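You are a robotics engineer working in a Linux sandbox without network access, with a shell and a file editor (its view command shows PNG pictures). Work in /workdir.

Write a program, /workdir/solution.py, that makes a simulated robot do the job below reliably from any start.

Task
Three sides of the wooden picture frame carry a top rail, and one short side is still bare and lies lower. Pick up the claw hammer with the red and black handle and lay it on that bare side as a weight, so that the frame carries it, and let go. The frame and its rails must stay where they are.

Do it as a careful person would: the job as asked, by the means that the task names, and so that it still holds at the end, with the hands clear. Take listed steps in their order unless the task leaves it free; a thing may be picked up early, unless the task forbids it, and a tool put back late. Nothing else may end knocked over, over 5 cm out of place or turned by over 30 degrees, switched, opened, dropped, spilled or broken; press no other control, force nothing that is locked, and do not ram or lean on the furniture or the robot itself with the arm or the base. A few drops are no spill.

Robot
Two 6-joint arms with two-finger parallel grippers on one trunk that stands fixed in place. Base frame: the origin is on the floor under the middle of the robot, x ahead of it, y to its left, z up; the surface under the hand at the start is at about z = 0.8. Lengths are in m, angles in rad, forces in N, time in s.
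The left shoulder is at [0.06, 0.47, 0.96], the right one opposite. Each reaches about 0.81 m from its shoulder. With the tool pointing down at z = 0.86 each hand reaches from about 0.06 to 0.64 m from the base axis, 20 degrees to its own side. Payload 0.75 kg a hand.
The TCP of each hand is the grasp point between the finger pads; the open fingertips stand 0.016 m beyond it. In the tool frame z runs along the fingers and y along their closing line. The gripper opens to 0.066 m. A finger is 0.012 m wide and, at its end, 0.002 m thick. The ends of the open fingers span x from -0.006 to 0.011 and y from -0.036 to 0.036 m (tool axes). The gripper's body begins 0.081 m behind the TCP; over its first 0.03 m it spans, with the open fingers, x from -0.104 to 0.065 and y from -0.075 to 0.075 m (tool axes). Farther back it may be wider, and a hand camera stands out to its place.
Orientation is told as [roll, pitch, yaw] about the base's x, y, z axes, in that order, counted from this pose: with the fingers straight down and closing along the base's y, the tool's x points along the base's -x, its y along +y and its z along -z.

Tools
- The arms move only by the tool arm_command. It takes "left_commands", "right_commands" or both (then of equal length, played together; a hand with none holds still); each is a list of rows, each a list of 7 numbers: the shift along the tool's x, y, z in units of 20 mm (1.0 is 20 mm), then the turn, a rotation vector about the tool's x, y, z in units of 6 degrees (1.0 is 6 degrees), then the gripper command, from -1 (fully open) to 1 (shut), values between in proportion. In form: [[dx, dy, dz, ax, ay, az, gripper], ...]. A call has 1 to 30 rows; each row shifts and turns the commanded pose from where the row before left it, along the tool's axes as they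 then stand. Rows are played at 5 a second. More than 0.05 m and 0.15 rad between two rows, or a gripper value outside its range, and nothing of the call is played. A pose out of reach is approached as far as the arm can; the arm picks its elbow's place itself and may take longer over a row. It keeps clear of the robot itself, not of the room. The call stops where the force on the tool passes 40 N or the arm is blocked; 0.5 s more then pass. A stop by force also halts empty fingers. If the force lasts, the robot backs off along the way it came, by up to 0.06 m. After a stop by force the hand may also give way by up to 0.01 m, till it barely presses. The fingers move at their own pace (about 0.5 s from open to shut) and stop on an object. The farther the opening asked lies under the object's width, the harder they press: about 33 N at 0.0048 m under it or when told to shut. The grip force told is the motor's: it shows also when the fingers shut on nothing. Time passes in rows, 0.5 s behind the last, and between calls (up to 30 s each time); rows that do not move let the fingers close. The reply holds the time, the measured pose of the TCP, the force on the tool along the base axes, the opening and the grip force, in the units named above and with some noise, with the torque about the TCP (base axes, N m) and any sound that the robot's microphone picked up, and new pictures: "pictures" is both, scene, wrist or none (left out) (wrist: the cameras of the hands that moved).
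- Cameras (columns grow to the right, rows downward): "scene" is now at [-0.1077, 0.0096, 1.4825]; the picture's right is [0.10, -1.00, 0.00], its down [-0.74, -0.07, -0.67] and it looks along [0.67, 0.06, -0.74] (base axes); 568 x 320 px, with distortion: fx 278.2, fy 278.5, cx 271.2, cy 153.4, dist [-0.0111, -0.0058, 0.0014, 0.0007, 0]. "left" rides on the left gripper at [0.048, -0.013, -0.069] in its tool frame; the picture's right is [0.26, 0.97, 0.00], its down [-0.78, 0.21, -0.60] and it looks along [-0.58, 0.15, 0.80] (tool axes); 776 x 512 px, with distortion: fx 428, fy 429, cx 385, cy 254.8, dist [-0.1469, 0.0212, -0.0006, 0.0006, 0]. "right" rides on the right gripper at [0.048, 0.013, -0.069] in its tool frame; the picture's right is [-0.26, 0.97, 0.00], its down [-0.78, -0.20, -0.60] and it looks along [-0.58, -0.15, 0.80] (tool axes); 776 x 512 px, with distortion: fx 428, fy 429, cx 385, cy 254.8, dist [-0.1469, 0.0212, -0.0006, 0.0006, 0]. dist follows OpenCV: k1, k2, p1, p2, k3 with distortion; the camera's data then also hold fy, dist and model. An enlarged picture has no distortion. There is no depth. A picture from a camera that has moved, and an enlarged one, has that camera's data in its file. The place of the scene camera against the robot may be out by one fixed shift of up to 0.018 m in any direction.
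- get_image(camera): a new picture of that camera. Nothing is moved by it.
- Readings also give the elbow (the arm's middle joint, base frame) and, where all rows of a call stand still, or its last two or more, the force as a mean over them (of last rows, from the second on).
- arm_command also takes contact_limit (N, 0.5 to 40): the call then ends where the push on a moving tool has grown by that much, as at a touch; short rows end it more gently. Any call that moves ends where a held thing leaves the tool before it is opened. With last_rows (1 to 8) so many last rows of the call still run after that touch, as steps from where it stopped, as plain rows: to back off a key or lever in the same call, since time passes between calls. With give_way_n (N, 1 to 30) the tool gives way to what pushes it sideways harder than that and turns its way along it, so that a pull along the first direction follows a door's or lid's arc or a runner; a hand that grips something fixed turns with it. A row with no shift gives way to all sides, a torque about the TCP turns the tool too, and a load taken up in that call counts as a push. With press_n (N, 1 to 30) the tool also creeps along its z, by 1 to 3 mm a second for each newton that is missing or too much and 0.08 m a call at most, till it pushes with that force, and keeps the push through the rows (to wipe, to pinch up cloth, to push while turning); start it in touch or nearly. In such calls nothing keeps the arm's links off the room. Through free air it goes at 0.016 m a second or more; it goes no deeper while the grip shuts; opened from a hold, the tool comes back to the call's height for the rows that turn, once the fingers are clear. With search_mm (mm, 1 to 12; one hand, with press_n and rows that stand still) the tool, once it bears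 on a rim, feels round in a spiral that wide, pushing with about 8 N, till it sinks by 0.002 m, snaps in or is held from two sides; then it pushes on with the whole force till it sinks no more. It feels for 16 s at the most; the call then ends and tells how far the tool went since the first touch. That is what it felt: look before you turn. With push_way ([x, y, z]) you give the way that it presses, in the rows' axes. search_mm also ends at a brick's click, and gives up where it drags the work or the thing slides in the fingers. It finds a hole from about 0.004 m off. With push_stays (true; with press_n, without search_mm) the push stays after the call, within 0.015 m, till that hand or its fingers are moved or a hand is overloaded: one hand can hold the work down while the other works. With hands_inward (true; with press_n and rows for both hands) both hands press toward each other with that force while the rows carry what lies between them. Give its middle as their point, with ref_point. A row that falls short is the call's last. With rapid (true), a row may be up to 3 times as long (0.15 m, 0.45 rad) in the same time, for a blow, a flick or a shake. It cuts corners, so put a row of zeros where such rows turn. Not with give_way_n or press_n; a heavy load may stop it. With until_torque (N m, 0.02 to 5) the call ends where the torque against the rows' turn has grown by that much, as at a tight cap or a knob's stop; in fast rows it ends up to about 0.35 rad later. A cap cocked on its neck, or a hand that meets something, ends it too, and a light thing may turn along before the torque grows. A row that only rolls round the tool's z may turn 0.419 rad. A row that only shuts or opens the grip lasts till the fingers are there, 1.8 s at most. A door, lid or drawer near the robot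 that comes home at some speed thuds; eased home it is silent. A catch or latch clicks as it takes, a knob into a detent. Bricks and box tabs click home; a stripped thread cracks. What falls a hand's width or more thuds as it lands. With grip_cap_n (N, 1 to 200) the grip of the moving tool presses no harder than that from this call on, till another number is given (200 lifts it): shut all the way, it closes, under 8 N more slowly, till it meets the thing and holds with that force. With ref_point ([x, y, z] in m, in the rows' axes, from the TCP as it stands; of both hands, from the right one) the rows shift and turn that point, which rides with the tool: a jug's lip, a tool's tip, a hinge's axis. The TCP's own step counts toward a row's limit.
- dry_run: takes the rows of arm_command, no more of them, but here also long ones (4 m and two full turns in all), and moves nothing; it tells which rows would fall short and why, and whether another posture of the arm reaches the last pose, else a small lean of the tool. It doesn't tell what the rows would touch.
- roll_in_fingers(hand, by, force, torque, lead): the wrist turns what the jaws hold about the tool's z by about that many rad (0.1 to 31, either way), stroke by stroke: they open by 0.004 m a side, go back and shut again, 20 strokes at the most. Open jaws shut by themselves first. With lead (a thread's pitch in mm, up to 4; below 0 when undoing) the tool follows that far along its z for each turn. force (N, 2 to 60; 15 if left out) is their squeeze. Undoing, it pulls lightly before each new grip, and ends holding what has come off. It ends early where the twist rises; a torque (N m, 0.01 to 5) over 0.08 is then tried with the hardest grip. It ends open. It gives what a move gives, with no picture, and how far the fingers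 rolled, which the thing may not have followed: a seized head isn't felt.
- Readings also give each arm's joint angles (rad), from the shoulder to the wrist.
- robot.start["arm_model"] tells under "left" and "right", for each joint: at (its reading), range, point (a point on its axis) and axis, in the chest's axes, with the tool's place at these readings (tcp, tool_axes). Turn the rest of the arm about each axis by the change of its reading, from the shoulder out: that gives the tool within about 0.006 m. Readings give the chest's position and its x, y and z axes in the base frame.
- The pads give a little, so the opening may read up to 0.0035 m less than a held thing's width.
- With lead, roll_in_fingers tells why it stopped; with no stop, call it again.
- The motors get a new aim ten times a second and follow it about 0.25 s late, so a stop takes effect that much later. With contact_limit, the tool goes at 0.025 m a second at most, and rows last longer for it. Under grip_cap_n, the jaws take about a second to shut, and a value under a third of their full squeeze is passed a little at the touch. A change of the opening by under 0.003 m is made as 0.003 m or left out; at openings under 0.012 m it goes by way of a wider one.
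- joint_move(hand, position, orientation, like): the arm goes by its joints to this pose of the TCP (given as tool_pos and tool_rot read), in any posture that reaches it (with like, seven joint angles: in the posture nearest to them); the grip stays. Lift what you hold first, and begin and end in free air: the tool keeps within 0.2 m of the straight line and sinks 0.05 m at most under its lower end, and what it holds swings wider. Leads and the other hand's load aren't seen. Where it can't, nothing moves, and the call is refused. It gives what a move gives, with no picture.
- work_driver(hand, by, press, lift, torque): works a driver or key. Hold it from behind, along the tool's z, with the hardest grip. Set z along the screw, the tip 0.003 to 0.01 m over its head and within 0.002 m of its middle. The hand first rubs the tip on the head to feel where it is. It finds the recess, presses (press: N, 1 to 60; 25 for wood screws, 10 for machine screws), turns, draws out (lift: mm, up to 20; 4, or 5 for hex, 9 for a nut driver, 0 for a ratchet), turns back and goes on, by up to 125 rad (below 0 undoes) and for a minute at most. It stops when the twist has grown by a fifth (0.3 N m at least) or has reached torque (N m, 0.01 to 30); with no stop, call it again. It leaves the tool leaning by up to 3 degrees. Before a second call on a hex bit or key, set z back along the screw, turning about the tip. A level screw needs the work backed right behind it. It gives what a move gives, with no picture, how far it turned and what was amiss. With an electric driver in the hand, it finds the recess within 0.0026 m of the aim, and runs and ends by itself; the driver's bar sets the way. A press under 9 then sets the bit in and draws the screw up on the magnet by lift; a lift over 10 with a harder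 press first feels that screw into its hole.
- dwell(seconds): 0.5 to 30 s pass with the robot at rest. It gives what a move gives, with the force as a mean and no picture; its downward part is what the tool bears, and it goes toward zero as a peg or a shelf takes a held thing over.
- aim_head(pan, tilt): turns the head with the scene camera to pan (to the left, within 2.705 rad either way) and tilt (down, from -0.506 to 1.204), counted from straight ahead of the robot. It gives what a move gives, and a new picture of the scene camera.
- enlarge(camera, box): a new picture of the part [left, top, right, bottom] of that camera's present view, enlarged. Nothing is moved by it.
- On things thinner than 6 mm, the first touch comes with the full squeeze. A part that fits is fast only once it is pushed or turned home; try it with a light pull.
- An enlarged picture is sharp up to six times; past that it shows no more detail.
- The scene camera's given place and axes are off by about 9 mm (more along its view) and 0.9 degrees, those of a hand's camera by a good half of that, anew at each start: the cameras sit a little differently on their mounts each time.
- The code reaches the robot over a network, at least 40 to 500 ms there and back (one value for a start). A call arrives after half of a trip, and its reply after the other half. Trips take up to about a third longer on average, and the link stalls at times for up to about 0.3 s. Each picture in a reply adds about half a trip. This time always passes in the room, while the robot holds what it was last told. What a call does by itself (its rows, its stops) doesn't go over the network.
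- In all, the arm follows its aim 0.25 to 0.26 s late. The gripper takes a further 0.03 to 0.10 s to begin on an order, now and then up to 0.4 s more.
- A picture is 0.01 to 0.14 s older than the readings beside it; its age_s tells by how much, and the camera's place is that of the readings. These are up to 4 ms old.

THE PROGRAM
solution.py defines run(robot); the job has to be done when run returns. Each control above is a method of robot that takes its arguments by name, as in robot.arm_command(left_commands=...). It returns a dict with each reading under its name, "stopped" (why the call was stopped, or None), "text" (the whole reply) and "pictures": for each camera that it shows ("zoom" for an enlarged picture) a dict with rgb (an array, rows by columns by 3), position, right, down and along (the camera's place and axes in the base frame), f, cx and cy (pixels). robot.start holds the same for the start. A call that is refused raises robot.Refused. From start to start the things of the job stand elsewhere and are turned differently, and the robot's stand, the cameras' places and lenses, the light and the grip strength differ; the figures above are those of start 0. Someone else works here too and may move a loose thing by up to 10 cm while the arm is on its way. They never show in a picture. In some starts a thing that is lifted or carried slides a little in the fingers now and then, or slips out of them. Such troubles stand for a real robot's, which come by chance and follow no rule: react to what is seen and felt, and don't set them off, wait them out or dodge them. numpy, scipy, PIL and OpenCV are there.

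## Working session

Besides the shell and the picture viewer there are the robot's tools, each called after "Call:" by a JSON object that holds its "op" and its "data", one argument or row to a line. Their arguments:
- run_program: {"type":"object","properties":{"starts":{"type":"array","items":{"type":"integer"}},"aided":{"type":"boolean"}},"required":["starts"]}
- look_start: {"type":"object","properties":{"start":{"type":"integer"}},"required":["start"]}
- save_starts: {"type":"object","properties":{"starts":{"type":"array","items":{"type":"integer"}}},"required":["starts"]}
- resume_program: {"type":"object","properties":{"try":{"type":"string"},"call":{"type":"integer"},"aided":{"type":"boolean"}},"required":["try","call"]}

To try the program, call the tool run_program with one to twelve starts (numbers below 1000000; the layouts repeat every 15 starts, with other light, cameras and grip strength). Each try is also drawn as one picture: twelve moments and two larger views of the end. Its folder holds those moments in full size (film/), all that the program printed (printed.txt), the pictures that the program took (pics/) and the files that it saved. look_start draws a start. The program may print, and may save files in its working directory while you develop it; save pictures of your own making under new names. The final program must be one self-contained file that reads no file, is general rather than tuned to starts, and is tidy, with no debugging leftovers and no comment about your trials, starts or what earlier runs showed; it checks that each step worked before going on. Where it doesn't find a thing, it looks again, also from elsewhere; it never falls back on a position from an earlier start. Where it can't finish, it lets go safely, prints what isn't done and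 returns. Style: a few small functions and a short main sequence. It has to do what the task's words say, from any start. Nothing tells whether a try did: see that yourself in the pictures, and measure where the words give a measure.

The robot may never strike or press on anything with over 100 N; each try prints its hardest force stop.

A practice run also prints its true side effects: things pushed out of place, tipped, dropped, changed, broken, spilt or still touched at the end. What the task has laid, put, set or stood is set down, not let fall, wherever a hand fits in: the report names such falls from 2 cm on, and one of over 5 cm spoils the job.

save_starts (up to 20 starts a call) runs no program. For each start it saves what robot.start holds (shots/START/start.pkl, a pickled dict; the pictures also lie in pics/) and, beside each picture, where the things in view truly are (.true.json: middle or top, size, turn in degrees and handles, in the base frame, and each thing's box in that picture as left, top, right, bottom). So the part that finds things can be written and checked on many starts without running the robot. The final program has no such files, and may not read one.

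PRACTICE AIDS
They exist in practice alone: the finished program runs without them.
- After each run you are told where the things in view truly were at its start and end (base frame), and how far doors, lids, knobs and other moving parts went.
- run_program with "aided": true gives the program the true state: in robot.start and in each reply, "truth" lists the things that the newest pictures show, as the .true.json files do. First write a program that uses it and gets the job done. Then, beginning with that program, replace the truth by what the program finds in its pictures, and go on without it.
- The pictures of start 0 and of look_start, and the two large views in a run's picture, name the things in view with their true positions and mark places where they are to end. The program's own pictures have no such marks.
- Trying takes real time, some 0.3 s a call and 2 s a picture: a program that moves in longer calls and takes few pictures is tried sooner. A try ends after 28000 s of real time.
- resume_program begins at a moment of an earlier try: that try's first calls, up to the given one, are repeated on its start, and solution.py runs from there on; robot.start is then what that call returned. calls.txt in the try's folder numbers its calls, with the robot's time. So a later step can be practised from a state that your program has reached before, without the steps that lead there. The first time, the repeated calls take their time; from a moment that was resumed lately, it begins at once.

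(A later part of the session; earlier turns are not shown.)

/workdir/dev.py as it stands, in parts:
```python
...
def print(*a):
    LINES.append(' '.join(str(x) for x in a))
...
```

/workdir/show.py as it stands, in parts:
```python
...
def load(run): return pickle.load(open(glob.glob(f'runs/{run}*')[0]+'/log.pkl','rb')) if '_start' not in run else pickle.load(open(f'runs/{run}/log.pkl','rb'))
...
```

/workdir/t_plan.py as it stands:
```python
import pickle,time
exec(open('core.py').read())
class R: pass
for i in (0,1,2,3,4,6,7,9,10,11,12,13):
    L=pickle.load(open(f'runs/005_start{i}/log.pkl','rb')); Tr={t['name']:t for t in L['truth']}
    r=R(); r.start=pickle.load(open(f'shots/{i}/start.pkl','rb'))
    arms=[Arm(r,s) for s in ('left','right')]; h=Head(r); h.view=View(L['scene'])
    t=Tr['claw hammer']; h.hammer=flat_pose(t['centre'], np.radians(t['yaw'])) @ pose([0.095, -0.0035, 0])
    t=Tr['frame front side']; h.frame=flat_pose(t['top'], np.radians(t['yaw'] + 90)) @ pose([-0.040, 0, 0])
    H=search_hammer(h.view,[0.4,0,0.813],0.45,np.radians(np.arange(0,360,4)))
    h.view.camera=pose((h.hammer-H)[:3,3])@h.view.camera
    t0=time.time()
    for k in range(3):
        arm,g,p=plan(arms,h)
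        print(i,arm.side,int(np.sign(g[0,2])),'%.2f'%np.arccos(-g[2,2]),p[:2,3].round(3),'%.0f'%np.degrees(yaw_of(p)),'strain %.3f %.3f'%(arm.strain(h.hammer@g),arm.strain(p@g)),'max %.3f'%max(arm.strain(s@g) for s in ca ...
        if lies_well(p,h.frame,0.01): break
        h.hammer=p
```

```bash
cd /workdir && ls runs/007_start3 runs/007_start3/film; cut -c1-210 runs/007_start3/trace.txt | head -120
```

```text
runs/007_start3:
calls.txt
film
film.png
log.pkl
pics
printed.txt
solution.py
trace.txt

runs/007_start3/film:
00_0s.png
01_23s.png
02_58s.png
03_80s.png
04_101s.png
05_140s.png
06_168s.png
07_229s.png
08_260s.png
09_308s.png
10_390s.png
11_415s.png
   #1 t3 l 13r  p [ 279.6  551.6 1114. ] F [ 0.6 -1.4 -8.5] w65.9 g0 TRUE (555 -104 813 y-5.0 p0.0) tilt 1 z[0.798, 0.828]  
      err [-0.5  1.6 -5.8] [-1.1  0.8  0.3] D 0.427
   #2 t7 r 17r  p [ 276.3 -551.  1116.5] F [-6.   4.9 -9.7] w65.9 g0 TRUE (555 -104 813 y-5.0 p0.0) tilt 1 z[0.798, 0.828]  
      err [-3.8 -1.2 -3.3] [ 1.2 -0.3 -0.2] D 0.425
best_match (508 264 813 y-3.0 p-0.0) 0.61
fit_outline frame (217 279 813 y-3.0 p0.0) -> (220 271 819 y-1.9 p-0.0) {'front': 9, 'near': 7, 'far': 9, 'left': 9, 'right': 9}
best_match (550 -100 813 y-4.0 p0.0) 1.18
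fit_outline hamme (550 -100 813 y-4.0 p0.0) -> (544 -103 813 y-4.9 p-0.0) {'shaft': 20, 'grip': 12, 'collar': 3, 'neck': 3, 'butt': 3}
fit_outline hamme (544 -103 813 y-4.9 p0.0) -> (544 -103 813 y-5.0 p-0.0) {'shaft': 20, 'grip': 12, 'collar': 3, 'neck': 3, 'butt': 1}
fit_outline hamme (544 -103 813 y-5.0 p0.0) -> (544 -103 813 y-5.0 p-0.0) {'shaft': 20, 'grip': 12, 'collar': 3, 'neck': 3, 'butt': 2}
survey frame (220 269 813 y-1.9 p0.0) true (231 267 813 y-2.0 p0.0) hammer (544 -103 813 y-5.0 p-0.0) TRUE (555 -104 813 y-5.0 p0.0) tilt 1 z[0.798, 0.828]
   #6 t13 l 11r  p [ 217.6  272.  1053.8] F [-5.   8.1 -6. ] w65.9 g0 TRUE (555 -104 813 y-5.0 p0.0) tilt 1 z[0.798, 0.828]  
      err [-2.5  3.3  0.8] [ 1.3 -0.9 -0.2] D 0.389
best_match (516 272 813 y2.1 p0.0) 0.47
fit_outline frame (225 261 813 y2.1 p0.0) -> (223 263 815 y1.9 p-1.5) {'front': 8, 'near': 9, 'far': 9, 'left': 9, 'right': 8}
anchor frame (231 259 813 y-1.9 p0.0) true (231 267 813 y-2.0 p0.0)
   #8 t16 l 11r  p [ 280.7  546.4 1116. ] F [ -8.   -3.5 -10.2] w65.9 g0 TRUE (555 -104 813 y-5.0 p0.0) tilt 1 z[0.798, 0.828]  
      err [ 0.6 -3.6 -3.8] [-0.8 -0.5 -0.1] D 0.425
plan right facing 1 lean 0.49 to (280 -62 813 y88.1 p-0.0) strain 0.540 0.450
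   #9 t20 r 19r  p [ 471.2 -107.4  946.8] F [-18.2 -17.9  -4.8] w65.9 g0 TRUE (555 -104 813 y-5.0 p0.0) tilt 1 z[0.798, 0.828]  
      err [ 2.3 -1.9 -1.2] [-0.5  0.1  0.4] D 0.574
best_match (574 -93 813 y-1.0 p-0.0) 1.02
fit_outline hamme (574 -93 813 y-1.0 p0.0) -> (560 -91 821 y-3.0 p-1.8) {'shaft': 20, 'neck': 3}
   #11 t24 r 11r  p [554.5 -92.2 878.6] F [-11.6 -12.    3.3] w65.9 g0 TRUE (555 -104 813 y-5.0 p0.0) tilt 1 z[0.798, 0.828]  
      err [-0.9 -1.2 -1.4] [-0.5  0.6 -0.3] D 0.569
fit_outline hamme (560 -91 821 y-3.0 p-1.8) -> (551 -97 820 y-3.4 p-0.9) {'shaft': 7, 'neck': 3}
   #13 t25 r 4r  p [544.7 -98.4 842.2] F [21.3 19.4 -4.7] w65.9 g0 TRUE (555 -104 813 y-5.0 p0.0) tilt 1 z[0.798, 0.828]  
      err [ -1.4  -1.8 -25. ] [-1.4  1.5  0.1] D 0.555
   #14 t27 r 4r  p [544.9 -96.3 856.7] F [21.2 19.6 -3.7] w65.9 g0 TRUE (555 -104 813 y-5.0 p0.0) tilt 1 z[0.798, 0.828]  
      err [-1.2  0.3  0.5] [ 0.  -0.2 -0.4] D 0.552
   #15 t28 r 3r  p [546.3 -93.8 855.8] F [11.2 11.6 -0.5] w65.9 g0 TRUE (555 -104 813 y-5.0 p0.0) tilt 1 z[0.798, 0.828]  
      err [0.2 2.8 9.6] [ 0.8 -0.8  0.3] D 0.550
   #16 t32 r 16r CL p [550.3 -91.  827.8] F [1.9 2.3 6.1] w65.9 g0 TRUE (555 -104 813 y-5.0 p0.0) tilt 1 z[0.798, 0.828]  
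   #17 t33 r 4r  p [551.2 -91.9 826.8] F [ 1.3 -0.9  5.5] w23.8 g33 TRUE (557 -99 813 y-5.0 p0.0) tilt 1 z[0.798, 0.828]  
fit_outline hamme (551 -92 820 y-3.4 p-0.9) -> (547 -93 821 y-1.7 p1.5) {'shaft': 11, 'neck': 3}
   #19 t35 r 6r  p [542.3 -98.3 833.4] F [  2.4  -0.3 -15.9] w23.4 g32 TRUE (547 -105 821 y-6.0 p0.0) tilt 2 z[0.803, 0.84]  
      err [ -8.9  -6.4 -48.4] [-2.9  3.6 -0.4] D 0.551
   #20 t37 r 6r  p [544.  -96.2 838.4] F [-0.4 -0.7 -2.5] w23.4 g33 TRUE (548 -104 826 y-6.0 p0.0) tilt 2 z[0.809, 0.843] STOP stopped in row 6 (right hand): the force on the tool passed its limit at 40 N (the 
   #21 t39 r 20r CL p [544.3 -96.  826.5] F [ -9.9 -10.1  -1.5] w23.8 g33 TRUE (549 -103 813 y-6.0 p0.0) tilt 1 z[0.798, 0.828] STOP stopped in row 8 (right hand): the force on the tool changed by as much as wa
   #22 t41 r 4r  p [544.  -95.9 826.4] F [-3.1 -2.2 -0.7] w36.7 g0 TRUE (549 -103 813 y-6.0 p0.0) tilt 1 z[0.798, 0.828]  
   #23 t43 r 4r  p [543.8 -95.8 826.3] F [-2.7 -2.  -0.7] w65.5 g0 TRUE (549 -103 813 y-6.0 p0.0) tilt 1 z[0.798, 0.828]  
   #24 t46 r 13r  p [543.6 -96.3 928.7] F [ 1.6 -0.4 -8. ] w65.5 g0 TRUE (549 -103 813 y-6.0 p0.0) tilt 1 z[0.798, 0.828]  
Looking again: the right arm was stopped in row 6 (right hand): the force on the tool passed its limit at 40 N (the readings are from after the stop); the commanded pose is now the measured one.
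   #25 t50 r 20r  p [ 276.6 -558.9 1116.2] F [ 3.8  0.3 -7.3] w65.5 g0 TRUE (549 -103 813 y-6.0 p0.0) tilt 1 z[0.798, 0.828]  
      err [-3.5 -9.1 -3.6] [ 3.  -1.3  0.3] D 0.426
best_match (516 248 813 y-1.9 p-0.0) 0.63
fit_outline frame (225 258 813 y-1.9 p0.0) -> (230 259 813 y-2.0 p0.0) {'front': 9, 'near': 7, 'far': 9, 'left': 9, 'right': 9}
best_match (555 -110 813 y-4.0 p0.0) 1.17
fit_outline hamme (555 -110 813 y-4.0 p0.0) -> (546 -113 813 y-5.7 p0.0) {'shaft': 20, 'grip': 12, 'collar': 3, 'neck': 3, 'butt': 2}
fit_outline hamme (546 -113 813 y-5.7 p0.0) -> (547 -113 813 y-5.8 p-0.0) {'shaft': 20, 'grip': 12, 'collar': 3, 'neck': 3, 'butt': 2}
fit_outline hamme (547 -113 813 y-5.8 p0.0) -> (547 -113 813 y-5.8 p-0.0) {'shaft': 20, 'grip': 12, 'collar': 3, 'neck': 3, 'butt': 2}
survey frame (230 259 813 y-2.0 p0.0) true (231 267 813 y-2.0 p0.0) hammer (547 -113 813 y-5.8 p-0.0) TRUE (549 -103 813 y-6.0 p0.0) tilt 1 z[0.798, 0.828]
plan right facing 1 lean 0.49 to (280 -62 813 y88.0 p0.0) strain 0.536 0.450
   #29 t58 r 19r  p [ 464.3 -107.2  950.4] F [-18.1 -17.7  -6.1] w65.5 g0 TRUE (549 -103 813 y-6.0 p0.0) tilt 1 z[0.798, 0.828]  
      err [ 2.5 -3.3  2.4] [-0.9 -0.7  0.3] D 0.569
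best_match (567 -93 813 y-5.8 p-0.0) 1.02
fit_outline hamme (567 -93 813 y-5.8 p0.0) -> (553 -91 821 y-3.8 p-1.7) {'shaft': 20, 'neck': 3}
   #31 t61 r 11r  p [548.7 -89.3 881.2] F [-6.8 -5.9  4.1] w65.5 g0 TRUE (549 -103 813 y-6.0 p0.0) tilt 1 z[0.798, 0.828]  
      err [0.5 1.1 1.5] [-0.1  0.3 -0.5] D 0.566
fit_outline hamme (553 -91 821 y-3.8 p-1.7) -> (544 -97 820 y-2.8 p-1.0) {'shaft': 6, 'neck': 3}
   #33 t62 r 5r  p [ 537.  -100.4  840.1] F [19.7 18.9 -4.7] w65.5 g0 TRUE (549 -103 813 y-6.0 p0.0) tilt 1 z[0.798, 0.828]  
      err [ -2.7  -3.4 -26.7] [-2.   1.4 -0.1] D 0.548
   #34 t64 r 4r  p [538.6 -96.1 856.2] F [17.9 18.3 -4.2] w65.5 g0 TRUE (549 -103 813 y-6.0 p0.0) tilt 1 z[0.798, 0.828]  
      err [-1.1  0.9  0.4] [-0.1 -0.   0.2] D 0.546
   #35 t65 r 3r  p [540.3 -94.2 856.1] F [14.1 14.1 -0.6] w65.5 g0 TRUE (549 -103 813 y-6.0 p0.0) tilt 1 z[0.798, 0.828]  
      err [ 0.6  2.8 10.3] [ 0.6 -0.7  0.4] D 0.546
   #36 t69 r 16r CL p [544.  -91.3 827.3] F [2.2 1.7 5. ] w65.5 g0 TRUE (549 -103 813 y-6.0 p0.0) tilt 1 z[0.798, 0.828]  
   #37 t71 r 4r  p [544.9 -92.5 826.5] F [-0.3 -0.1  7.5] w23.8 g33 TRUE (550 -100 813 y-6.0 p0.0) tilt 1 z[0.798, 0.828]  
fit_outline hamme (544 -92 820 y-2.8 p-1.0) -> (540 -93 821 y-2.2 p1.5) {'shaft': 11, 'neck': 3}
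   #39 t73 r 6r  p [536.2 -99.2 832.2] F [  2.2   1.8 -15.1] w23.8 g33 TRUE (540 -107 815 y-6.0 p0.0) tilt 2 z[0.798, 0.832]  
      err [ -8.7  -6.7 -49.3] [-3.   3.7 -0.2] D 0.547
   #40 t75 r 6r  p [538.4 -97.5 837.6] F [ 0.7  0.1 -2.4] w23.8 g33 TRUE (542 -105 820 y-6.0 p0.0) tilt 2 z[0.802, 0.838] STOP stopped in row 6 (right hand): the force on the tool passed its limit at 40 N (the 
   #41 t77 r 20r CL p [536.9 -97.9 830. ] F [-12.7 -12.1  -2.5] w23.8 g33 TRUE (541 -106 814 y-6.0 p0.0) tilt 0 z[0.799, 0.828] STOP stopped in row 6 (right hand): the force on the tool changed by as much as wa
   #42 t78 r 4r  p [537.  -97.9 830.1] F [0.7 1.9 0.3] w36.7 g0 TRUE (541 -106 813 y-6.0 p0.0) tilt 1 z[0.798, 0.828]  
   #43 t80 r 4r  p [537.3 -98.  830.3] F [-4.6 -5.4 -0.9] w65.5 g0 TRUE (541 -106 813 y-6.0 p0.0) tilt 1 z[0.798, 0.828]  
   #44 t83 r 12r  p [536.9 -99.3 928.7] F [ 1.5  1.2 -8. ] w65.5 g0 TRUE (541 -106 813 y-6.0 p0.0) tilt 1 z[0.798, 0.828]  
Looking again: the right arm was stopped in row 6 (right hand): the force on the tool passed its limit at 40 N (the readings are from after the stop); the commanded pose is now the measured one.
   #45 t88 r 20r  p [ 277.9 -558.7 1117. ] F [ 1.2  0.7 -8.2] w65.5 g0 TRUE (541 -106 813 y-6.0 p0.0) tilt 1 z[0.798, 0.828]  
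      err [-2.2 -8.9 -2.8] [ 3.1 -0.9  0.1] D 0.428
best_match (516 248 813 y-2.0 p-0.0) 0.62
fit_outline frame (225 258 813 y-2.0 p0.0) -> (231 259 813 y-2.0 p-0.0) {'front': 9, 'near': 8, 'far': 9, 'left': 9, 'right': 9}
best_match (550 -115 813 y-4.0 p0.0) 1.20
fit_outline hamme (550 -115 813 y-4.0 p0.0) -> (539 -115 813 y-5.3 p-0.0) {'shaft': 20, 'grip': 12, 'collar': 3, 'neck': 3, 'butt': 3}
fit_outline hamme (539 -115 813 y-5.3 p0.0) -> (539 -115 813 y-5.3 p-0.0) {'shaft': 20, 'grip': 12, 'collar': 3, 'neck': 3, 'butt': 2}
fit_outline hamme (539 -115 813 y-5.3 p0.0) -> (539 -115 813 y-5.3 p-0.0) {'shaft': 20, 'grip': 12, 'collar': 3, 'neck': 3, 'butt': 2}
survey frame (231 259 813 y-2.0 p-0.0) true (231 267 813 y-2.0 p0.0) hammer (539 -115 813 y-5.3 p-0.0) TRUE (541 -106 813 y-6.0 p0.0) tilt 1 z[0.798, 0.828]
plan right facing 1 lean 0.49 to (280 -62 813 y88.0 p0.0) strain 0.528 0.450
   #49 t95 r 19r  p [ 455.  -107.9  950.5] F [-17.  -17.8  -5. ] w65.5 g0 TRUE (541 -106 813 y-6.0 p0.0) tilt 1 z[0.798, 0.828]  
      err [ 0.8 -1.1  2.5] [-0.9 -0.8  0.1] D 0.562
best_match (559 -95 813 y-5.3 p-0.0) 1.01
fit_outline hamme (559 -95 813 y-5.3 p0.0) -> (544 -93 820 y-3.3 p-1.7) {'shaft': 20, 'neck': 3}
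   #51 t98 r 11r  p [540.8 -92.7 881.7] F [-6.8 -6.9  4.3] w65.5 g0 TRUE (541 -106 813 y-6.0 p0.0) tilt 1 z[0.798, 0.828]  
      err [ 1.  -0.4  2.4] [-0.2  0.2 -0.1] D 0.558
fit_outline hamme (544 -93 820 y-3.3 p-1.7) -> (535 -99 820 y-2.2 p-1.0) {'shaft': 6, 'neck': 3}
   #53 t100 r 5r  p [ 529.  -101.6  840.7] F [19.  17.9 -5.1] w65.5 g0 TRUE (541 -106 813 y-6.0 p0.0) tilt 1 z[0.798, 0.828]  
      err [ -1.9  -2.8 -25.8] [-1.5  1.5 -0.3] D 0.541
   #54 t101 r 4r  p [531.3 -98.7 856.2] F [17.7 18.1 -3.4] w65.5 g0 TRUE (541 -106 813 y-6.0 p0.0) tilt 1 z[0.798, 0.828]  
      err [0.4 0.1 0.7] [-0.2 -0.1  0.3] D 0.539
   #55 t102 r 3r  p [531.7 -97.7 854.7] F [ 7.8  7.8 -1.7] w65.5 g0 TRUE (541 -106 813 y-6.0 p0.0) tilt 1 z[0.798, 0.828]  
      err [0.8 1.1 9.2] [ 0.4 -0.5  0.1] D 0.538
   #56 t106 r 16r CL p [535.3 -93.9 826.4] F [1.2 1.5 4.3] w65.5 g0 TRUE (541 -106 813 y-6.0 p0.0) tilt 1 z[0.798, 0.828]  
   #57 t108 r 4r  p [535.6 -95.  824.7] F [-4.1 -4.6  4.8] w23.4 g33 TRUE (541 -103 813 y-6.0 p0.0) tilt 1 z[0.798, 0.828]  
fit_outline hamme (536 -95 820 y-2.2 p-1.0) -> (531 -96 821 y-1.6 p1.6) {'shaft': 11, 'neck': 3}
   #59 t111 r 6r  p [530.3 -99.3 850.4] F [-9.2 -7.9 -1.7] w0.0 g25 TRUE (531 -109 813 y-5.0 p0.0) tilt 1 z[0.798, 0.828] STOP stopped in row 6 (right hand): the held thing left the tool; the commanded pose is 
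   #60 t112 r 4r  p [530.8 -99.5 850.8] F [-0.7 -0.5 -0.5] w35.9 g0 TRUE (531 -109 813 y-5.0 p0.0) tilt 1 z[0.798, 0.828]  
   #61 t114 r 4r  p [530.4 -99.3 849.1] F [2.7 3.3 0.3] w65.9 g0 TRUE (531 -109 813 y-5.0 p0.0) tilt 1 z[0.798, 0.828]  
   #62 t117 r 11r  p [ 529.5 -100.3  931.3] F [ 2.1  1.2 -8.6] w65.9 g0 TRUE (531 -109 813 y-5.0 p0.0) tilt 1 z[0.798, 0.828]  
Looking again: the hammer slipped out of the fingers.
   #63 t121 r 20r  p [ 276.6 -554.4 1117.6] F [ 3.5 -0.8 -7.1] w65.9 g0 TRUE (531 -109 813 y-5.0 p0.0) tilt 1 z[0.798, 0.828]  
      err [-3.5 -4.6 -2.2] [ 3.  -1.1 -0.1] D 0.427
best_match (516 248 813 y-2.0 p-0.0) 0.63
fit_outline frame (225 258 813 y-2.0 p0.0) -> (231 259 813 y-2.0 p-0.0) {'front': 9, 'near': 8, 'far': 9, 'left': 9, 'right': 9}
best_match (540 -115 813 y-4.0 p0.0) 1.16
fit_outline hamme (540 -115 813 y-4.0 p0.0) -> (530 -118 813 y-4.6 p-0.0) {'shaft': 20, 'grip': 12, 'collar': 3, 'neck': 3, 'butt': 3}
fit_outline hamme (530 -118 813 y-4.6 p0.0) -> (530 -118 813 y-4.8 p-0.0) {'shaft': 20, 'grip': 12, 'collar': 3, 'neck': 3}
fit_outline hamme (530 -118 813 y-4.8 p0.0) -> (530 -118 813 y-4.8 p-0.0) {'shaft': 20, 'grip': 12, 'collar': 3, 'neck': 3}
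survey frame (231 259 813 y-2.0 p-0.0) true (231 267 813 y-2.0 p0.0) hammer (530 -118 813 y-4.8 p-0.0) TRUE (531 -109 813 y-5.0 p0.0) tilt 1 z[0.798, 0.828]
plan right facing 1 lean 0.49 to (280 -62 813 y88.0 p0.0) strain 0.518 0.450
   #67 t128 r 18r  p [ 443.3 -115.8  948.3] F [-14.3 -15.3  -3.6] w65.9 g0 TRUE (531 -109 813 y-5.0 p0.0) tilt 1 z[0.798, 0.828]  
      err [-1.2 -4.7  0.3] [-1.3 -1.   0.4] D 0.549
```

View /workdir/start0/pics/000_scene.png

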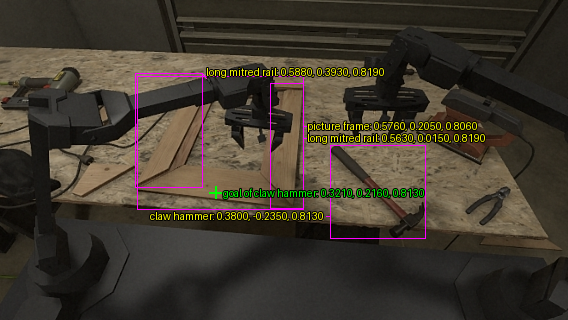

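```bash
cd /workdir && cat runs/008_start3/printed.txt | cut -c1-220; python3 t_plan.py; python3 -c "
import pickle
s=pickle.load(open('shots/0/start.pkl','rb'))
print(s['arm_model']['right'])
print(s['text'][:1500])"
```

```text
1 [550.4 -92.1 826.7] q [ 859. 1087.  869.] F [ 2.8  1.  -1. ] T [0.44, -0.36, 0.24] 
1 [547.2 -94.7 826.7] q [ 857. 1082.  895.] F [-4.3 -5.6 -4.8] T [0.45, -0.42, 0.16] 
1 [544.5 -96.5 827.8] q [ 857. 1075.  923.] F [-7.9 -9.9 -8.4] T [0.32, -0.36, 0.16] 
1 [542.8 -97.5 829. ] q [ 857. 1068.  942.] F [ -3.6  -4.  -12.6] T [0.3, -0.37, 0.18] 
1 [541.8 -98.1 830.9] q [ 855. 1059.  962.] F [  0.1  -1.1 -15.7] T [0.24, -0.34, 0.17] 
1 [540.6 -99.3 832.6] q [ 855. 1052.  981.] F [  4.5   4.9 -18.2] T [0.2, -0.37, 0.18] 
1 [539.9 -99.8 836.2] q [ 853. 1040. 1004.] F [  9.9   8.6 -21. ] T [0.32, -0.37, 0.17] 
1 [541.3 -98.7 843.6] q [ 852. 1016. 1028.] F [ 10.5  10.3 -21.5] T [0.27, -0.4, 0.2] 
1 [541.6 -98.5 849.9] q [ 852.  995. 1056.] F [ 12.7  12.1 -22.3] T [0.24, -0.37, 0.14] 
1 [541.9 -98.2 855.9] q [ 850.  976. 1080.] F [ 17.7  15.8 -22.7] T [0.27, -0.39, 0.12] 
1 [542.3 -97.6 862.7] q [ 848.  955. 1105.] F [ 18.4  17.2 -23.8] T [0.25, -0.37, 0.11] 
1 [543.4 -96.8 871.8] q [ 846.  925. 1134.] F [ 19.6  18.1 -23.2] T [0.25, -0.43, 0.14] 
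inward
1 [539.5 -98.9 863.8] q [ 848.  948. 1127.] F [-16.8 -16.   -7.7] T [0.23, -0.37, 0.14] stopped in row 1 (right hand): the force on the tool passed its limit at 40 N (the reading
1 [ 532.4 -105.   847.4] q [ 850.  995. 1112.] F [19.6 19.  -8. ] T [-0.19, 0.3, -0.13] 
1 [ 524.5 -112.3  828.7] q [ 850. 1054. 1084.] F [-11.7 -13.1  -4.3] T [0.15, -0.2, 0.14] stopped in row 1 (right hand): the force on the tool passed its limit at 40 N (the reading
1 [ 521.  -114.9  827.1] q [ 836. 1089. 1065.] F [19.4 18.2 -2.5] T [-0.05, 0.28, -0.14] 
outward
1 [ 523.5 -112.   832. ] q [ 841. 1061. 1082.] F [-18.9 -18.7  -5. ] T [0.28, -0.39, 0.14] 
1 [ 529.2 -106.5  829.2] q [ 880.  997. 1108.] F [-19.8 -20.1  -4.4] T [0.21, -0.37, 0.17] 
1 [ 535.2 -101.   827.6] q [ 920.  927. 1138.] F [-20.5 -20.6  -4.8] T [0.28, -0.39, 0.12] 
1 [541.2 -95.5 827.6] q [ 956.  853. 1168.] F [-22.2 -21.4  -3.8] T [0.25, -0.37, 0.14] 
down
4 [543.7 -94.3 826.4] q [ 951.  871. 1134.] F [10.9 13.1 14.2] T [-0.5, 0.53, -0.28] 
4 [545.1 -94.2 822.1] q [ 939.  913. 1082.] F [ 6.8  8.  20.5] T [-0.45, 0.43, -0.26] 
4 [546.9 -92.8 821. ] q [ 930.  941. 1040.] F [ 4.9  9.7 33.3] T [-0.46, 0.67, -0.13] 
up slow
8 [546.2 -93.8 821.7] q [ 942.  908. 1079.] F [-11.6 -12.1   7. ] T [0.54, -0.5, 0.14] 
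10 [543.1 -96.3 833.3] q [ 962.  820. 1201.] F [-23.  -20.3  -6.5] T [0.25, -0.39, 0.17] 
inward fast
4 [ 507.8 -128.7  822. ] q [ 799. 1171. 1061.] F [ 21.   18.6 -12.1] T [-0.17, 0.25, -0.16] 
outward
8 [543.  -95.8 835.2] q [ 960.  817. 1203.] F [-24.3 -21.   -5.7] T [0.22, -0.42, 0.13] 
down
8 [544.3 -93.8 821. ] q [ 932.  935. 1059.] F [ 4.6  9.5 28. ] T [-0.55, 0.74, -0.19] 
up fast
5 [542.4 -96.  834.6] q [ 958.  824. 1201.] F [-22.1 -21.2  -5. ] T [0.21, -0.41, 0.13] 
0 right -1 0.10 [ 0.33  -0.104] 88 strain 0.450 0.477 max 0.487 clutter 0.000 0.000 t 0.2
0 left -1 0.49 [0.333 0.288] 76 strain 0.549 0.450 max 0.556 clutter 0.000 0.000 t 0.4
1 right 1 0.49 [ 0.28  -0.054] 88 strain 0.450 0.450 max 0.450 clutter 0.000 0.000 t 0.2
1 left -1 0.49 [0.283 0.338] 76 strain 0.482 0.450 max 0.489 clutter 0.000 0.000 t 0.4
2 right -1 0.49 [0.328 0.093] -80 strain 0.450 0.549 max 0.554 clutter 0.006 0.000 t 0.2
3 right 1 0.49 [ 0.28  -0.054] 88 strain 0.547 0.450 max 0.554 clutter 0.000 0.000 t 0.2
3 left -1 0.49 [0.283 0.338] 76 strain 0.481 0.450 max 0.489 clutter 0.000 0.000 t 0.3
4 right 1 0.49 [ 0.28  -0.104] 88 strain 0.450 0.450 max 0.450 clutter 0.000 0.000 t 0.2
4 left -1 0.49 [0.283 0.288] 76 strain 0.526 0.450 max 0.533 clutter 0.000 0.000 t 0.3
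6 right 1 0.49 [ 0.28  -0.054] 88 strain 0.511 0.450 max 0.518 clutter 0.000 0.000 t 0.2
6 left -1 0.49 [0.283 0.338] 76 strain 0.481 0.450 max 0.489 clutter 0.000 0.000 t 0.3
7 right -1 0.10 [ 0.28  -0.104] 88 strain 0.451 0.450 max 0.462 clutter 0.000 0.000 t 0.2
7 left -1 0.49 [0.283 0.288] 76 strain 0.526 0.450 max 0.533 clutter 0.000 0.000 t 0.4
9 right -1 0.49 [0.328 0.093] -80 strain 0.450 0.549 max 0.554 clutter 0.000 0.000 t 0.2
10 right 1 0.49 [ 0.28  -0.104] 88 strain 0.536 0.450 max 0.543 clutter 0.000 0.000 t 0.2
10 left -1 0.49 [0.283 0.288] 76 strain 0.526 0.450 max 0.533 clutter 0.000 0.000 t 0.4
11 right 1 0.49 [ 0.28  -0.104] 88 strain 0.539 0.450 max 0.546 clutter 0.000 0.000 t 0.2
11 left -1 0.49 [0.283 0.288] 76 strain 0.526 0.450 max 0.533 clutter 0.000 0.000 t 0.4
12 right 1 0.49 [ 0.28  -0.104] 88 strain 0.492 0.450 max 0.500 clutter 0.000 0.000 t 0.2
12 left -1 0.49 [0.283 0.288] 76 strain 0.526 0.450 max 0.533 clutter 0.000 0.000 t 0.4
13 right -1 0.49 [0.278 0.093] -80 strain 0.450 0.525 max 0.530 clutter 0.000 0.000 t 0.2
{'at': [0.88052, 0.1487, 0.0, 1.3652, -0.0014, 1.64043, 0.87877], 'range': [[-3.05433, 3.05433], [-1.81514, 1.22173], [0.0, 0.0], [0.03491, 3.10669], [-3.05433, 3.05433], [-1.8326, 2.19911], [-3.05433, 3.05433]], 'point': [[0.06, -0.47, -0.0481], [0.06, -0.47, 0.0], [0.06, -0.47, 0.0], [0.1258, -0.3903, 0.2879], [0.2529, -0.2364, 0.2993], [0.3165, -0.1594, 0.3049], [0.3158, -0.1605, 0.2002]], 'axis': [[0.0, 0.0, 1.0], [-0.7711, 0.6368, 0.0], [0.0, 0.0, 0.0], [-0.7711, 0.6368, 0.0], [0.6357, 0.7698, 0.0569], [-0.771, 0.6368, -0.0014], [-0.007, -0.0106, -0.9999]], 'slides': [False, False, False, False, False, False, False], 'tcp': [0.3152, -0.1615, 0.1052], 'tool_axes': [[-1.0, -0.0009, 0.0062], [-0.0009, 0.9999, -0.0106], [-0.0062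, -0.0106, -0.9999]]}
time: 0.0
left_tool_pos: [0.3432, 0.0865, 0.9778]
left_tool_rot: [0.012, 0.009, -0.002]
left_contact_force: [-0.2, -0.9, -0.1]
left_torque: [-0.01, -0.04, 0.01]
left_width: 0.066
left_grip_force: 0.0
left_joint angles: [0.935, 0.436, 0.0, 1.232, 0.0, 1.487, 0.932]
left_elbow: [0.168, 0.3243, 1.207]
right_tool_pos: [0.3152, -0.1615, 1.0654]
right_tool_rot: [-0.011, 0.007, 0.0]
right_contact_force: [0.1, 0.5, -0.2]
right_torque: [0.01, -0.02, 0.0]
right_width: 0.066
right_grip_force: 0.0
right_joint angles: [0.88, 0.148, 0.0, 1.365, -0.002, 1.641, 0.878]
right_elbow: [0.126, -0.3901, 1.2479]
chest position: [-0.0001, -0.0002, 0.9598]
chest axes: [[1.0, -0.0002, 0.0], [0.0002, 1.0, 0.0], [0.0, 0.0, 1.0]]
head pan, tilt: [0.096, 0.833]
```

```bash
cd /workdir && for r in 007_start0 007_start1; do echo == $r; grep -A1 -E "g3[0-9]" runs/$r/trace.txt | grep -v -E "^--|fit_outline" | paste -sd' ' | sed 's/   #/\n#/g' | sed -E 's/ +/ /g; s/TRUE.*(z\[[^]]*\])//; s/stopped in row ([0-9]+).*(passed its limit|changed by|held thing)[^.]*\.?/r\1 \2/' | cut -c1-150; done
```

```text
== 007_start0

#17 t36 r 4r p [ 298.3 -286.3 817.1] F [-3.8 -2.4 -0.4] w23.2 g33  
#19 t39 r 6r p [ 292.2 -291.1 860.1] F [ -0.8 -0.2 -17.6] w23.2 g33  err [ -6.1 -4.8 -12. ] [-1.5 1.9 0. ] D 0.298 
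#20 t41 r 3r p [ 298.3 -286.4 871.4] F [ 0.6 -0.4 -18.5] w23.2 g34  err [ 0. -0.1 -0.7] [-0.1 0.1 -0.1] D 0.302 
#22 t43 r 5r p [ 293.1 -269.5 879.5] F [-7. -8.3 -9.8] w23.2 g33  err [2.6 0.7 7.5] [ 0.7 -1.5 0.1] D 0.311 
#23 t45 r 6r p [ 283.2 -252.8 874.5] F [ -9.1 -10.3 -6.8] w23.2 g32  err [0.2 0. 2.5] [ 0.4 -0.3 -0.1] D 0.318 
#25 t47 r 5r p [ 273.3 -234.8 872.6] F [ -6.6 -10.4 -6.2] w23.2 g33  err [0.1 0. 0.5] [0. 0.2 0. ] D 0.327 
#26 t49 r 5r p [ 270.7 -216.9 872.2] F [ -8.4 -12.2 -7.6] w23.2 g33  err [ 0.4 -0.4 0.1] [0. 0. 0.2] D 0.340 
#28 t52 r 5r p [ 273.3 -197.9 870.6] F [ -7.8 -12.8 -7.2] w23.2 g32  err [ 0.6 0.9 -1.2] [-0.2 -0.3 -0.1] D 0.357 
#29 t54 r 5r p [ 273.6 -182.8 872.4] F [-4.9 -8.7 -4.1] w23.2 g33  err [ 0.3 -1.5 0.6] [-0.2 0.1 0. ] D 0.373 
#31 t56 r 5r p [ 272. -165. 871.8] F [-4.3 -8.7 -4.8] w23.2 g33  err [ 0.2 -0. -0.2] [-0.1 0. -0.2] D 0.388 
#32 t58 r 5r p [ 274.3 -150.5 872. ] F [ -7.8 -14.4 -5.5] w23.2 g34  err [-0.4 -0.5 -0. ] [ 0.1 -0.1 -0. ] D 0.403 
#34 t60 r 5r p [ 282.3 -136.9 871.9] F [ -8.7 -13.9 -6. ] w23.2 g33  err [-0.5 0.2 -0. ] [ 0.2 -0.1 0.4] D 0.420 
#35 t62 r 5r p [ 291.8 -125.1 871.9] F [-10.2 -15.4 -6.7] w23.2 g33  err [-0.4 1.1 -0. ] [-0.3 0.2 0. ] D 0.439 
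#37 t64 r 5r p [ 302.8 -116.7 871.9] F [-10.5 -15.3 -7.4] w23.2 g33  err [ 0.1 1.1 -0.5] [ 0.1 0.1 -0.1] D 0.453 
#38 t66 r 5r p [ 314.5 -112. 872.2] F [-10.6 -14.3 -6.9] w23.2 g34  err [ 0.3 -0.3 -0.2] [ 0.1 -0.2 0.1] D 0.464 
#40 t69 r 5r p [ 325.7 -108.1 872.3] F [-11.3 -16.3 -6.9] w23.2 g33  err [-0.2 0.1 0.4] [-0.1 0.3 0.2] D 0.477 
#43 t71 r 3r p [332.5 -97.6 872.6] F [-10. -14.4 -6.7] w23.2 g33  err [ 0.2 -0.5 0.5] [ 0. -0.1 -0.4] D 0.489 
#46 t74 r 4r p [335. -93.5 849.4] F [-3.6 -6. -2.8] w23.2 g33  err [2.6 3.1 2.7] [ 0.5 -0.2 -0.1] D 0.488 
#47 t75 r 2r p [333.2 -95.8 846.2] F [ 2.7 4.7 -1.5] w23.2 g33  err [ 0.8 0.8 -0.5] [ 0.1 0.1 -0.2] D 0.486 
#50 t78 r 2r p [333.3 -97. 837.6] F [ 2.3 3.2 -0.2] w23.2 g33  err [ 0.2 -0.7 1. ] [-0.2 -0. -0.1] D 0.484 
#51 t81 r 17r CL p [333.9 -95.4 816.6] F [ 0.3 0.2 -0.5] w23.2 g33  STOP r12 changed by
#70 t120 l 4r p [ 335.2 -102.3 829.6] F [ 8. -9.2 1.5] w23.6 g33  
#72 t123 l 6r p [329.8 -92.5 834.8] F [ 3.4 -4.9 -20.1] w23.6 g33  err [ -5.4 9.8 -49.8] [ 4.3 2.1 -0.1] D 0.550 
#73 t125 l 6r p [330.4 -93.3 837.4] F [ 3.7 -6. -0.6] w23.6 g33  STOP r5 passed its limit
#74 t127 l 20r CL p [331. -93.8 830.7] F [-2.8 4. 0.1] w23.6 g33  STOP r6 changed by
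#75 t129 l 4r p [330.7 -93.8 830.8] F [-3.7 5.8 -0.2] w36.4 g0  
#90 t163 l 4r p [330. -88.2 829.1] F [ 6.1 -9.5 1.8] w23.6 g33  
#92 t166 l 6r p [323.8 -78.1 835.5] F [ 4.5 -7.1 -20.5] w23.6 g33  err [ -6.2 10.1 -48.6] [ 4.4 2.4 -0.1] D 0.537 
#93 t167 l 6r p [324.2 -78.6 836.8] F [ 6.1 -8.7 -1.8] w23.6 g33  STOP r5 passed its limit
#94 t169 l 19r CL p [324.7 -79.3 829.6] F [ 4.5 -5.3 -1.3] w23.6 g33  STOP r6 changed by
#95 t171 l 4r p [324.3 -79.3 829.6] F [ 2.4 -4.7 -1.3] w36.4 g0  
#110 t205 l 4r p [323.2 -77.9 829. ] F [-1.6 3.7 0.5] w23.6 g34  
#112 t207 l 4r p [315.4 -74.6 831.9] F [ 14.9 -26.9 -13.5] w23.6 g33  err [ -7.8 3.7 -31.7] [ 3. 1.7 -0.3] D 0.512 
#113 t209 l 4r p [315. -74.7 831.4] F [ 4.1 -7. -1.4] w23.6 g33  STOP r3 passed its limit
#114 t211 l 18r CL p [316.4 -76.8 829.4] F [-2.1 4.1 -1.9] w23.6 g33  STOP r7 changed by
#115 t213 l 4r p [314.6 -74.9 828.3] F [-1.3 -0.3 -1.4] w36.4 g0  
#130 t247 l 4r p [312.5 -78.4 829.1] F [ 0.6 -0.9 -0.4] w23.6 g33  
#132 t249 l 4r p [306.7 -75.8 830.8] F [ 14. -24.7 -14.3] w23.6 g33  err [ -5.8 2.9 -33. ] [ 3.1 1.2 -0.3] D 0.509 
#133 t250 l 4r p [305.5 -75.4 829.9] F [ 3.1 -6.3 -1.8] w23.6 g33  STOP r3 passed its limit
#134 t252 l 17r CL p [306.9 -77.7 829.3] F [-3.9 3.5 0.6] w23.6 g33  STOP r6 changed by
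#135 t254 l 4r p [306.4 -76.6 828.7] F [ 0.9 -4.2 -0.9] w36.4 g0  
#150 t288 l 4r p [303.4 -76.4 829. ] F [-3.6 6.2 0.5] w23.6 g33  
#152 t291 l 4r p [296.4 -72.5 833.3] F [ 13.2 -25.8 -14.5] w23.6 g34  err [ -7. 4.3 -30.5] [ 2.9 1.3 -0.3] D 0.502 
#153 t292 l 4r p [298.5 -72.3 834.5] F [-0.9 -2.8 -1.5] w23.6 g34  STOP r4 passed its limit
#154 t295 l 19r CL p [299.3 -75. 829.3] F [-0.3 -1.9 -2.2] w23.6 g33  STOP r8 changed by
#155 t296 l 4r p [299.8 -72.6 828.1] F [-0.4 -0.6 -1.8] w36.4 g0  
#170 t331 l 4r p [293.9 -71.8 828.7] F [-0.2 -1.1 1.7] w23.6 g33  
#172 t333 l 4r p [288.8 -68.9 832.6] F [ 13. -25.3 -15.1] w23.4 g33  err [ -5.1 3.3 -30.6] [ 2.9 1.2 -0.5] D 0.497 
#173 t334 l 4r p [288.5 -68.7 832.8] F [ 0.2 -3. -2.1] w23.4 g33  STOP r3 passed its limit
#174 t336 l 18r CL p [289.2 -70.7 828.7] F [-2.1 2.3 -1.9] w23.6 g33  STOP r6 changed by
#175 t338 l 4r p [289.2 -69.5 828.1] F [ 4. -8.9 -1.4] w36.6 g0  
#190 t376 l 4r p [264.7 -75.9 827.5] F [-9.6 6.8 7.2] w23.6 g33  
#192 t378 l 6r p [279.9 -65.3 847.3] F [ -0.4 -0.6 -17. ] w23.6 g33  err [ 12.2 10.6 -35.2] [2.7 0.4 1.5] D 0.507 
#193 t380 l 5r p [272. -74. 881.] F [ 0.1 0. -17.5] w23.6 g33  err [ 4.3 1.9 -1.5] [0.2 0.1 0.5] D 0.509 
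#195 t383 l 5r p [270.5 -41.7 890.1] F [ 10. -21.3 -11.6] w23.6 g33  err [-1.6 -5.8 7.7] [-1.3 -0.3 -0.1] D 0.488 
#196 t385 l 5r p [279.1 4.3 884.9] F [ 11.7 -19.1 -10.4] w23.6 g33  err [-0.5 0.1 2.5] [-0. 0.2 -0.3] D 0.458 
#198 t387 l 5r p [287.6 43.1 884. ] F [ 10.6 -17.1 -12.7] w23.6 g33  err [ 0.4 -1.2 1.2] [-0.2 -0.4 -0.1] D 0.431 
#199 t389 l 5r p [294.9 84.2 884.3] F [ 11.8 -14.3 -13.1] w23.6 g33  err [ 0.2 -0.1 1.5] [-0.5 0.3 0.1] D 0.405 
#201 t391 l 5r p [301.4 124.2 884.7] F [ 12.3 -13.7 -13.3] w23.6 g34  err [-1. -0.4 1.9] [-0.4 0. -0.1] D 0.383 
#202 t393 l 5r p [310.9 163.1 884.2] F [ 12.3 -12.6 -12.6] w23.6 g32  err [ 1. -1.4 1.4] [-0.4 0. 0.5] D 0.366 
#204 t396 l 5r p [317.6 205. 883.5] F [ 12.4 -9.9 -12.9] w23.6 g34  err [0.1 0.5 0.4] [-0.3 -0.1 -0.1] D 0.350 
#205 t398 l 5r p [324.1 244.3 884.9] F [ 13.9 -8.9 -13.6] w23.6 g33  err [-0.9 -0. 1.8] [-0.6 0.2 0.1] D 0.339 
#207 t400 l 5r p [332.7 283.3 882.6] F [ 14.8 -7.3 -13.1] w23.6 g33  err [-0. -0.7 -0.4] [-0.2 -0.1 0.1] D 0.334 
#210 t402 l 2r p [335.9 291.1 882.3] F [ -3.3 -0.1 -15.3] w23.6 g33  err [-5.2 1.2 -1.1] [ 0. 0.4 -0.7] D 0.333 
#211 t404 l 2r p [341.9 289.9 886.2] F [ -5.6 1.8 -11.5] w23.6 g33  err [ 0.8 -0. 2.8] [ 0. -0.2 0.2] D 0.338 
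#214 t406 l 3r p [346.1 288.6 881. ] F [ 1.8 -1. 1.9] w23.6 g33  err [ 6. -1.5 10.1] [-0.5 -1.8 -0.2] D 0.336 
#215 t408 l 3r p [341.5 290. 871.4] F [ 1.3 -1. 0.1] w23.6 g33  err [ 1.4 -0.1 0.5] [-0.2 -0.2 -0.2] D 0.333 
#218 t410 l 2r p [341.1 290.7 861.1] F [ 3.9 -1.2 2. ] w23.6 g33  err [-0.1 0.8 0. ] [-0.2 -0. 0.5] D 0.329 
#219 t413 l 17r CL p [342.8 289. 836.2] F [-2. 0.9 -2.9] w23.6 g33  STOP r12 changed by
== 007_start1

#17 t36 r 4r p [ 306.1 -309. 821.4] F [-0.1 -0.4 -0.9] w23.7 g33  
#19 t38 r 6r p [ 301.3 -314.6 865.8] F [ -0.5 -0.2 -17.6] w23.7 g33  err [ -4.8 -5.6 -10.6] [-1.5 1.6 0.1] D 0.359 
#20 t40 r 3r p [ 306.7 -308.9 874.7] F [ -0.5 -1.6 -17.2] w23.7 g33  err [ 0.6 0.1 -1.7] [-0. 0.1 0.1] D 0.363 
#22 t42 r 5r p [ 318.6 -304.8 878.7] F [ 1.1 -0.8 -12.4] w23.7 g33  err [-1.5 -1.9 2.6] [-0. 0.3 -0.6] D 0.365 
#23 t44 r 5r p [ 333.6 -293.5 880.6] F [-4. -4.6 -8.7] w23.7 g33  err [0.4 2. 4.5] [ 0.5 -0.6 -0.2] D 0.367 
#25 t46 r 6r p [ 345.5 -282.8 881.5] F [-6.9 -8.3 -3. ] w23.7 g33  err [1.3 1.4 4.8] [ 0.6 -0.7 -0.2] D 0.368 
#26 t48 r 6r p [ 374.9 -272.2 876.7] F [-8.4 -5.7 -2.5] w23.7 g33  err [ 0.2 0.1 -0. ] [-0. -0. 0.7] D 0.380 
#28 t51 r 5r p [ 401.9 -258.2 874.2] F [-11. -8.6 -3.3] w23.7 g33  err [-1.9 0.7 -2.6] [ 0.1 0.4 -0.3] D 0.395 
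#29 t52 r 5r p [ 426.4 -242.2 877.6] F [-9.2 -7.4 -3.7] w23.7 g33  err [-0. 0.9 0.8] [-0.3 0.2 0.2] D 0.408 
#31 t55 r 5r p [ 444.4 -228.6 876.6] F [-13.4 -9.2 -3. ] w23.7 g33  err [-0.1 -1.4 0.3] [-0.2 -0.2 0.1] D 0.417 
#32 t57 r 5r p [ 454. -208.5 875.7] F [-12.3 -10.2 -3.4] w23.7 g33  err [ 0.4 0.2 -0.6] [0.1 0.1 0. ] D 0.425 
#34 t59 r 5r p [ 456. -192.4 876.4] F [-3.8 -2.6 -2.1] w23.7 g33  err [ 2.2 -1.7 -0.6] [ 0.1 0.2 -0.5] D 0.426 
#35 t61 r 5r p [ 451.9 -172.7 876.8] F [-10.3 -9.1 -3.2] w23.7 g33  err [-1.6 -0.9 -0.2] [-0.4 -0.1 -0.1] D 0.427 
#37 t63 r 5r p [ 445.5 -152.6 877.5] F [-8.6 -8.2 -3.4] w23.7 g33  err [ 0.2 -0.2 0.5] [-0. 0.1 0.2] D 0.427 
#38 t65 r 5r p [ 431.8 -131.9 876. ] F [ 5.9 4.4 -1.8] w23.7 g33  err [ 1.1 2.9 -1. ] [ 0. -0.1 0.2] D 0.426 
#40 t67 r 5r p [ 408. -121. 863.5] F [12.7 12.4 -9.8] w23.7 g33  err [ -1.4 -2.5 -13.2] [-1.1 1.1 -0.1] D 0.417 
#41 t69 r 6r p [ 381.4 -104.9 874.3] F [ 13.2 13.9 -11. ] w23.7 g32  err [-0.4 -1.2 -2.4] [-0.5 -0.1 0. ] D 0.408 
#43 t72 r 5r p [350.1 -90.3 875.2] F [ 11.9 14.9 -11.6] w23.7 g34  err [ 0.9 -0.3 -1.2] [-0. 0.1 0.2] D 0.400 
#44 t74 r 5r p [311.9 -79.8 878.1] F [ 10.9 14. -12.2] w23.7 g33  err [ 0.1 -0.4 1.7] [-0.1 -0.8 0. ] D 0.387 
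#46 t76 r 5r p [292.4 -73.3 877.6] F [ 0.1 0.1 -12.9] w23.7 g34  err [-1. -2.1 1.5] [ 0.3 -0.1 0. ] D 0.387 
#47 t78 r 5r p [274.7 -66.5 881. ] F [ -4.7 -8.1 -10.2] w23.7 g33  err [-1.3 -0.8 4.9] [ 0.3 -0.4 0.2] D 0.390 
#50 t80 r 3r p [278.1 -55.1 884. ] F [ -9.2 -14.7 -5.4] w23.7 g34  err [2.3 1.2 8. ] [ 0.9 -0.6 -0.3] D 0.403 
#51 t81 r 2r p [277.1 -55.6 877. ] F [ -7. -11.1 -3.9] w23.7 g34  err [1.3 0.7 1. ] [ 0.1 -0.1 0.3] D 0.404 
#54 t84 r 3r p [276.9 -52.6 859.1] F [2.6 1.6 1.2] w23.7 g33  err [-0.2 4.1 3.4] [ 0.2 -0.2 0.3] D 0.405 
#55 t85 r 2r p [275.4 -55. 856.3] F [1.1 2.9 1. ] w23.7 g33  err [-1.7 1.7 0.6] [0.1 0. 0.2] D 0.402 
#58 t87 r 2r p [277.5 -56.6 842.5] F [-2.3 -5.2 -0.8] w23.7 g33  err [-0.2 -1.5 -3.2] [-0.1 0.2 0.1] D 0.401 
#59 t90 r 17r CL p [279.6 -53.9 823.3] F [ 2.3 1.4 -1.4] w23.7 g33  STOP r10 changed by
#76 t124 l 4r p [279.6 -53. 820.4] F [ 2. -4.5 0.4] w23.7 g33  
#78 t127 l 6r p [275.7 -45.4 845.7] F [ 0. 0.1 -16.7] w23.7 g33  err [ -3.9 7.6 -29.7] [3.1 1.6 0. ] D 0.486 
#79 t128 l 4r p [280.2 -52.8 873.8] F [ 5.1 -10.3 -13.4] w23.7 g33  err [ 0.6 0.2 -1.6] [ 0.3 -0.2 -0.1] D 0.488 
#81 t131 l 5r p [280.4 -13.3 881.6] F [ 9.3 -18.1 -12.3] w23.7 g33  err [ 0.6 -3.7 6.2] [-1. -0.5 -0.1] D 0.462 
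#82 t133 l 5r p [277.8 32.7 877.8] F [ 10.1 -16.6 -10.8] w23.7 g33  err [-1.9 -0.2 2.4] [-0.2 0.2 -0. ] D 0.426 
#84 t135 l 5r p [279.9 74.3 877.2] F [ 10.4 -15.6 -11.2] w23.7 g33  err [ 0.2 -1. 1.2] [-0.3 0. 0.1] D 0.395 
#85 t137 l 5r p [279.3 116.9 877.6] F [ 9.8 -13.4 -11.6] w23.7 g33  err [-0.4 -0.8 1.6] [-0.2 -0.3 0.1] D 0.364 
#87 t139 l 5r p [280.4 160.2 880.8] F [ 10.7 -11.7 -12.8] w23.7 g33  err [0.6 0.2 1.7] [-0.6 0.1 -0. ] D 0.335 
#88 t141 l 5r p [280. 201.6 880.6] F [ 10.3 -9.9 -12.8] w23.7 g34  err [ 0.2 -0.6 1.5] [-0.6 0.1 0.2] D 0.311 
#90 t143 l 5r p [279.7 241.6 879.8] F [ 11.6 -8.9 -13.4] w23.7 g33  err [-0.2 -2.4 1. ] [-0.2 0.2 -0.1] D 0.293 
#91 t145 l 5r p [279.4 287.2 879.4] F [ 13.2 -6.5 -11.9] w23.7 g33  err [-0.4 1.2 0.6] [-0.3 -0.2 0.3] D 0.274 
#93 t147 l 5r p [280.5 328.6 880.9] F [ 13.3 -5.3 -13.6] w23.7 g33  err [ 1.2 -1. 0.9] [-0.5 -0.2 -0.1] D 0.265 
#96 t150 l 2r p [284. 336.6 882.9] F [-10.4 -0.3 -9.2] w23.7 g34  err [-3.2 1.3 2.7] [-0.1 -0.4 0.1] D 0.268 
#97 t151 l 2r p [287.1 336.5 882.3] F [-11.6 0.2 -6.6] w23.7 g32  err [-0.1 1.2 2.1] [ 0.1 -0. -0.3] D 0.272 
#100 t153 l 2r p [291.8 334.7 874.1] F [1.6 1.3 1.2] w23.7 g33  err [ 5.3 -0.8 3.1] [-0.1 -0.7 0.1] D 0.271 
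#101 t154 l 2r p [287.3 335.3 871.1] F [1.6 1.4 1.6] w23.7 g33  err [ 0.8 -0.2 0.1] [-0.1 -0.3 0. ] D 0.267 
#104 t156 l 2r p [286.4 335.3 861.7] F [2.4 1.9 0.5] w23.7 g33  err [-0.5 -0.6 0.1] [0. 0.3 0. ] D 0.265 
#105 t160 l 17r CL p [286.7 334.8 836.2] F [-2.5 0.1 -1. ] w23.7 g33  STOP r11 changed by
```

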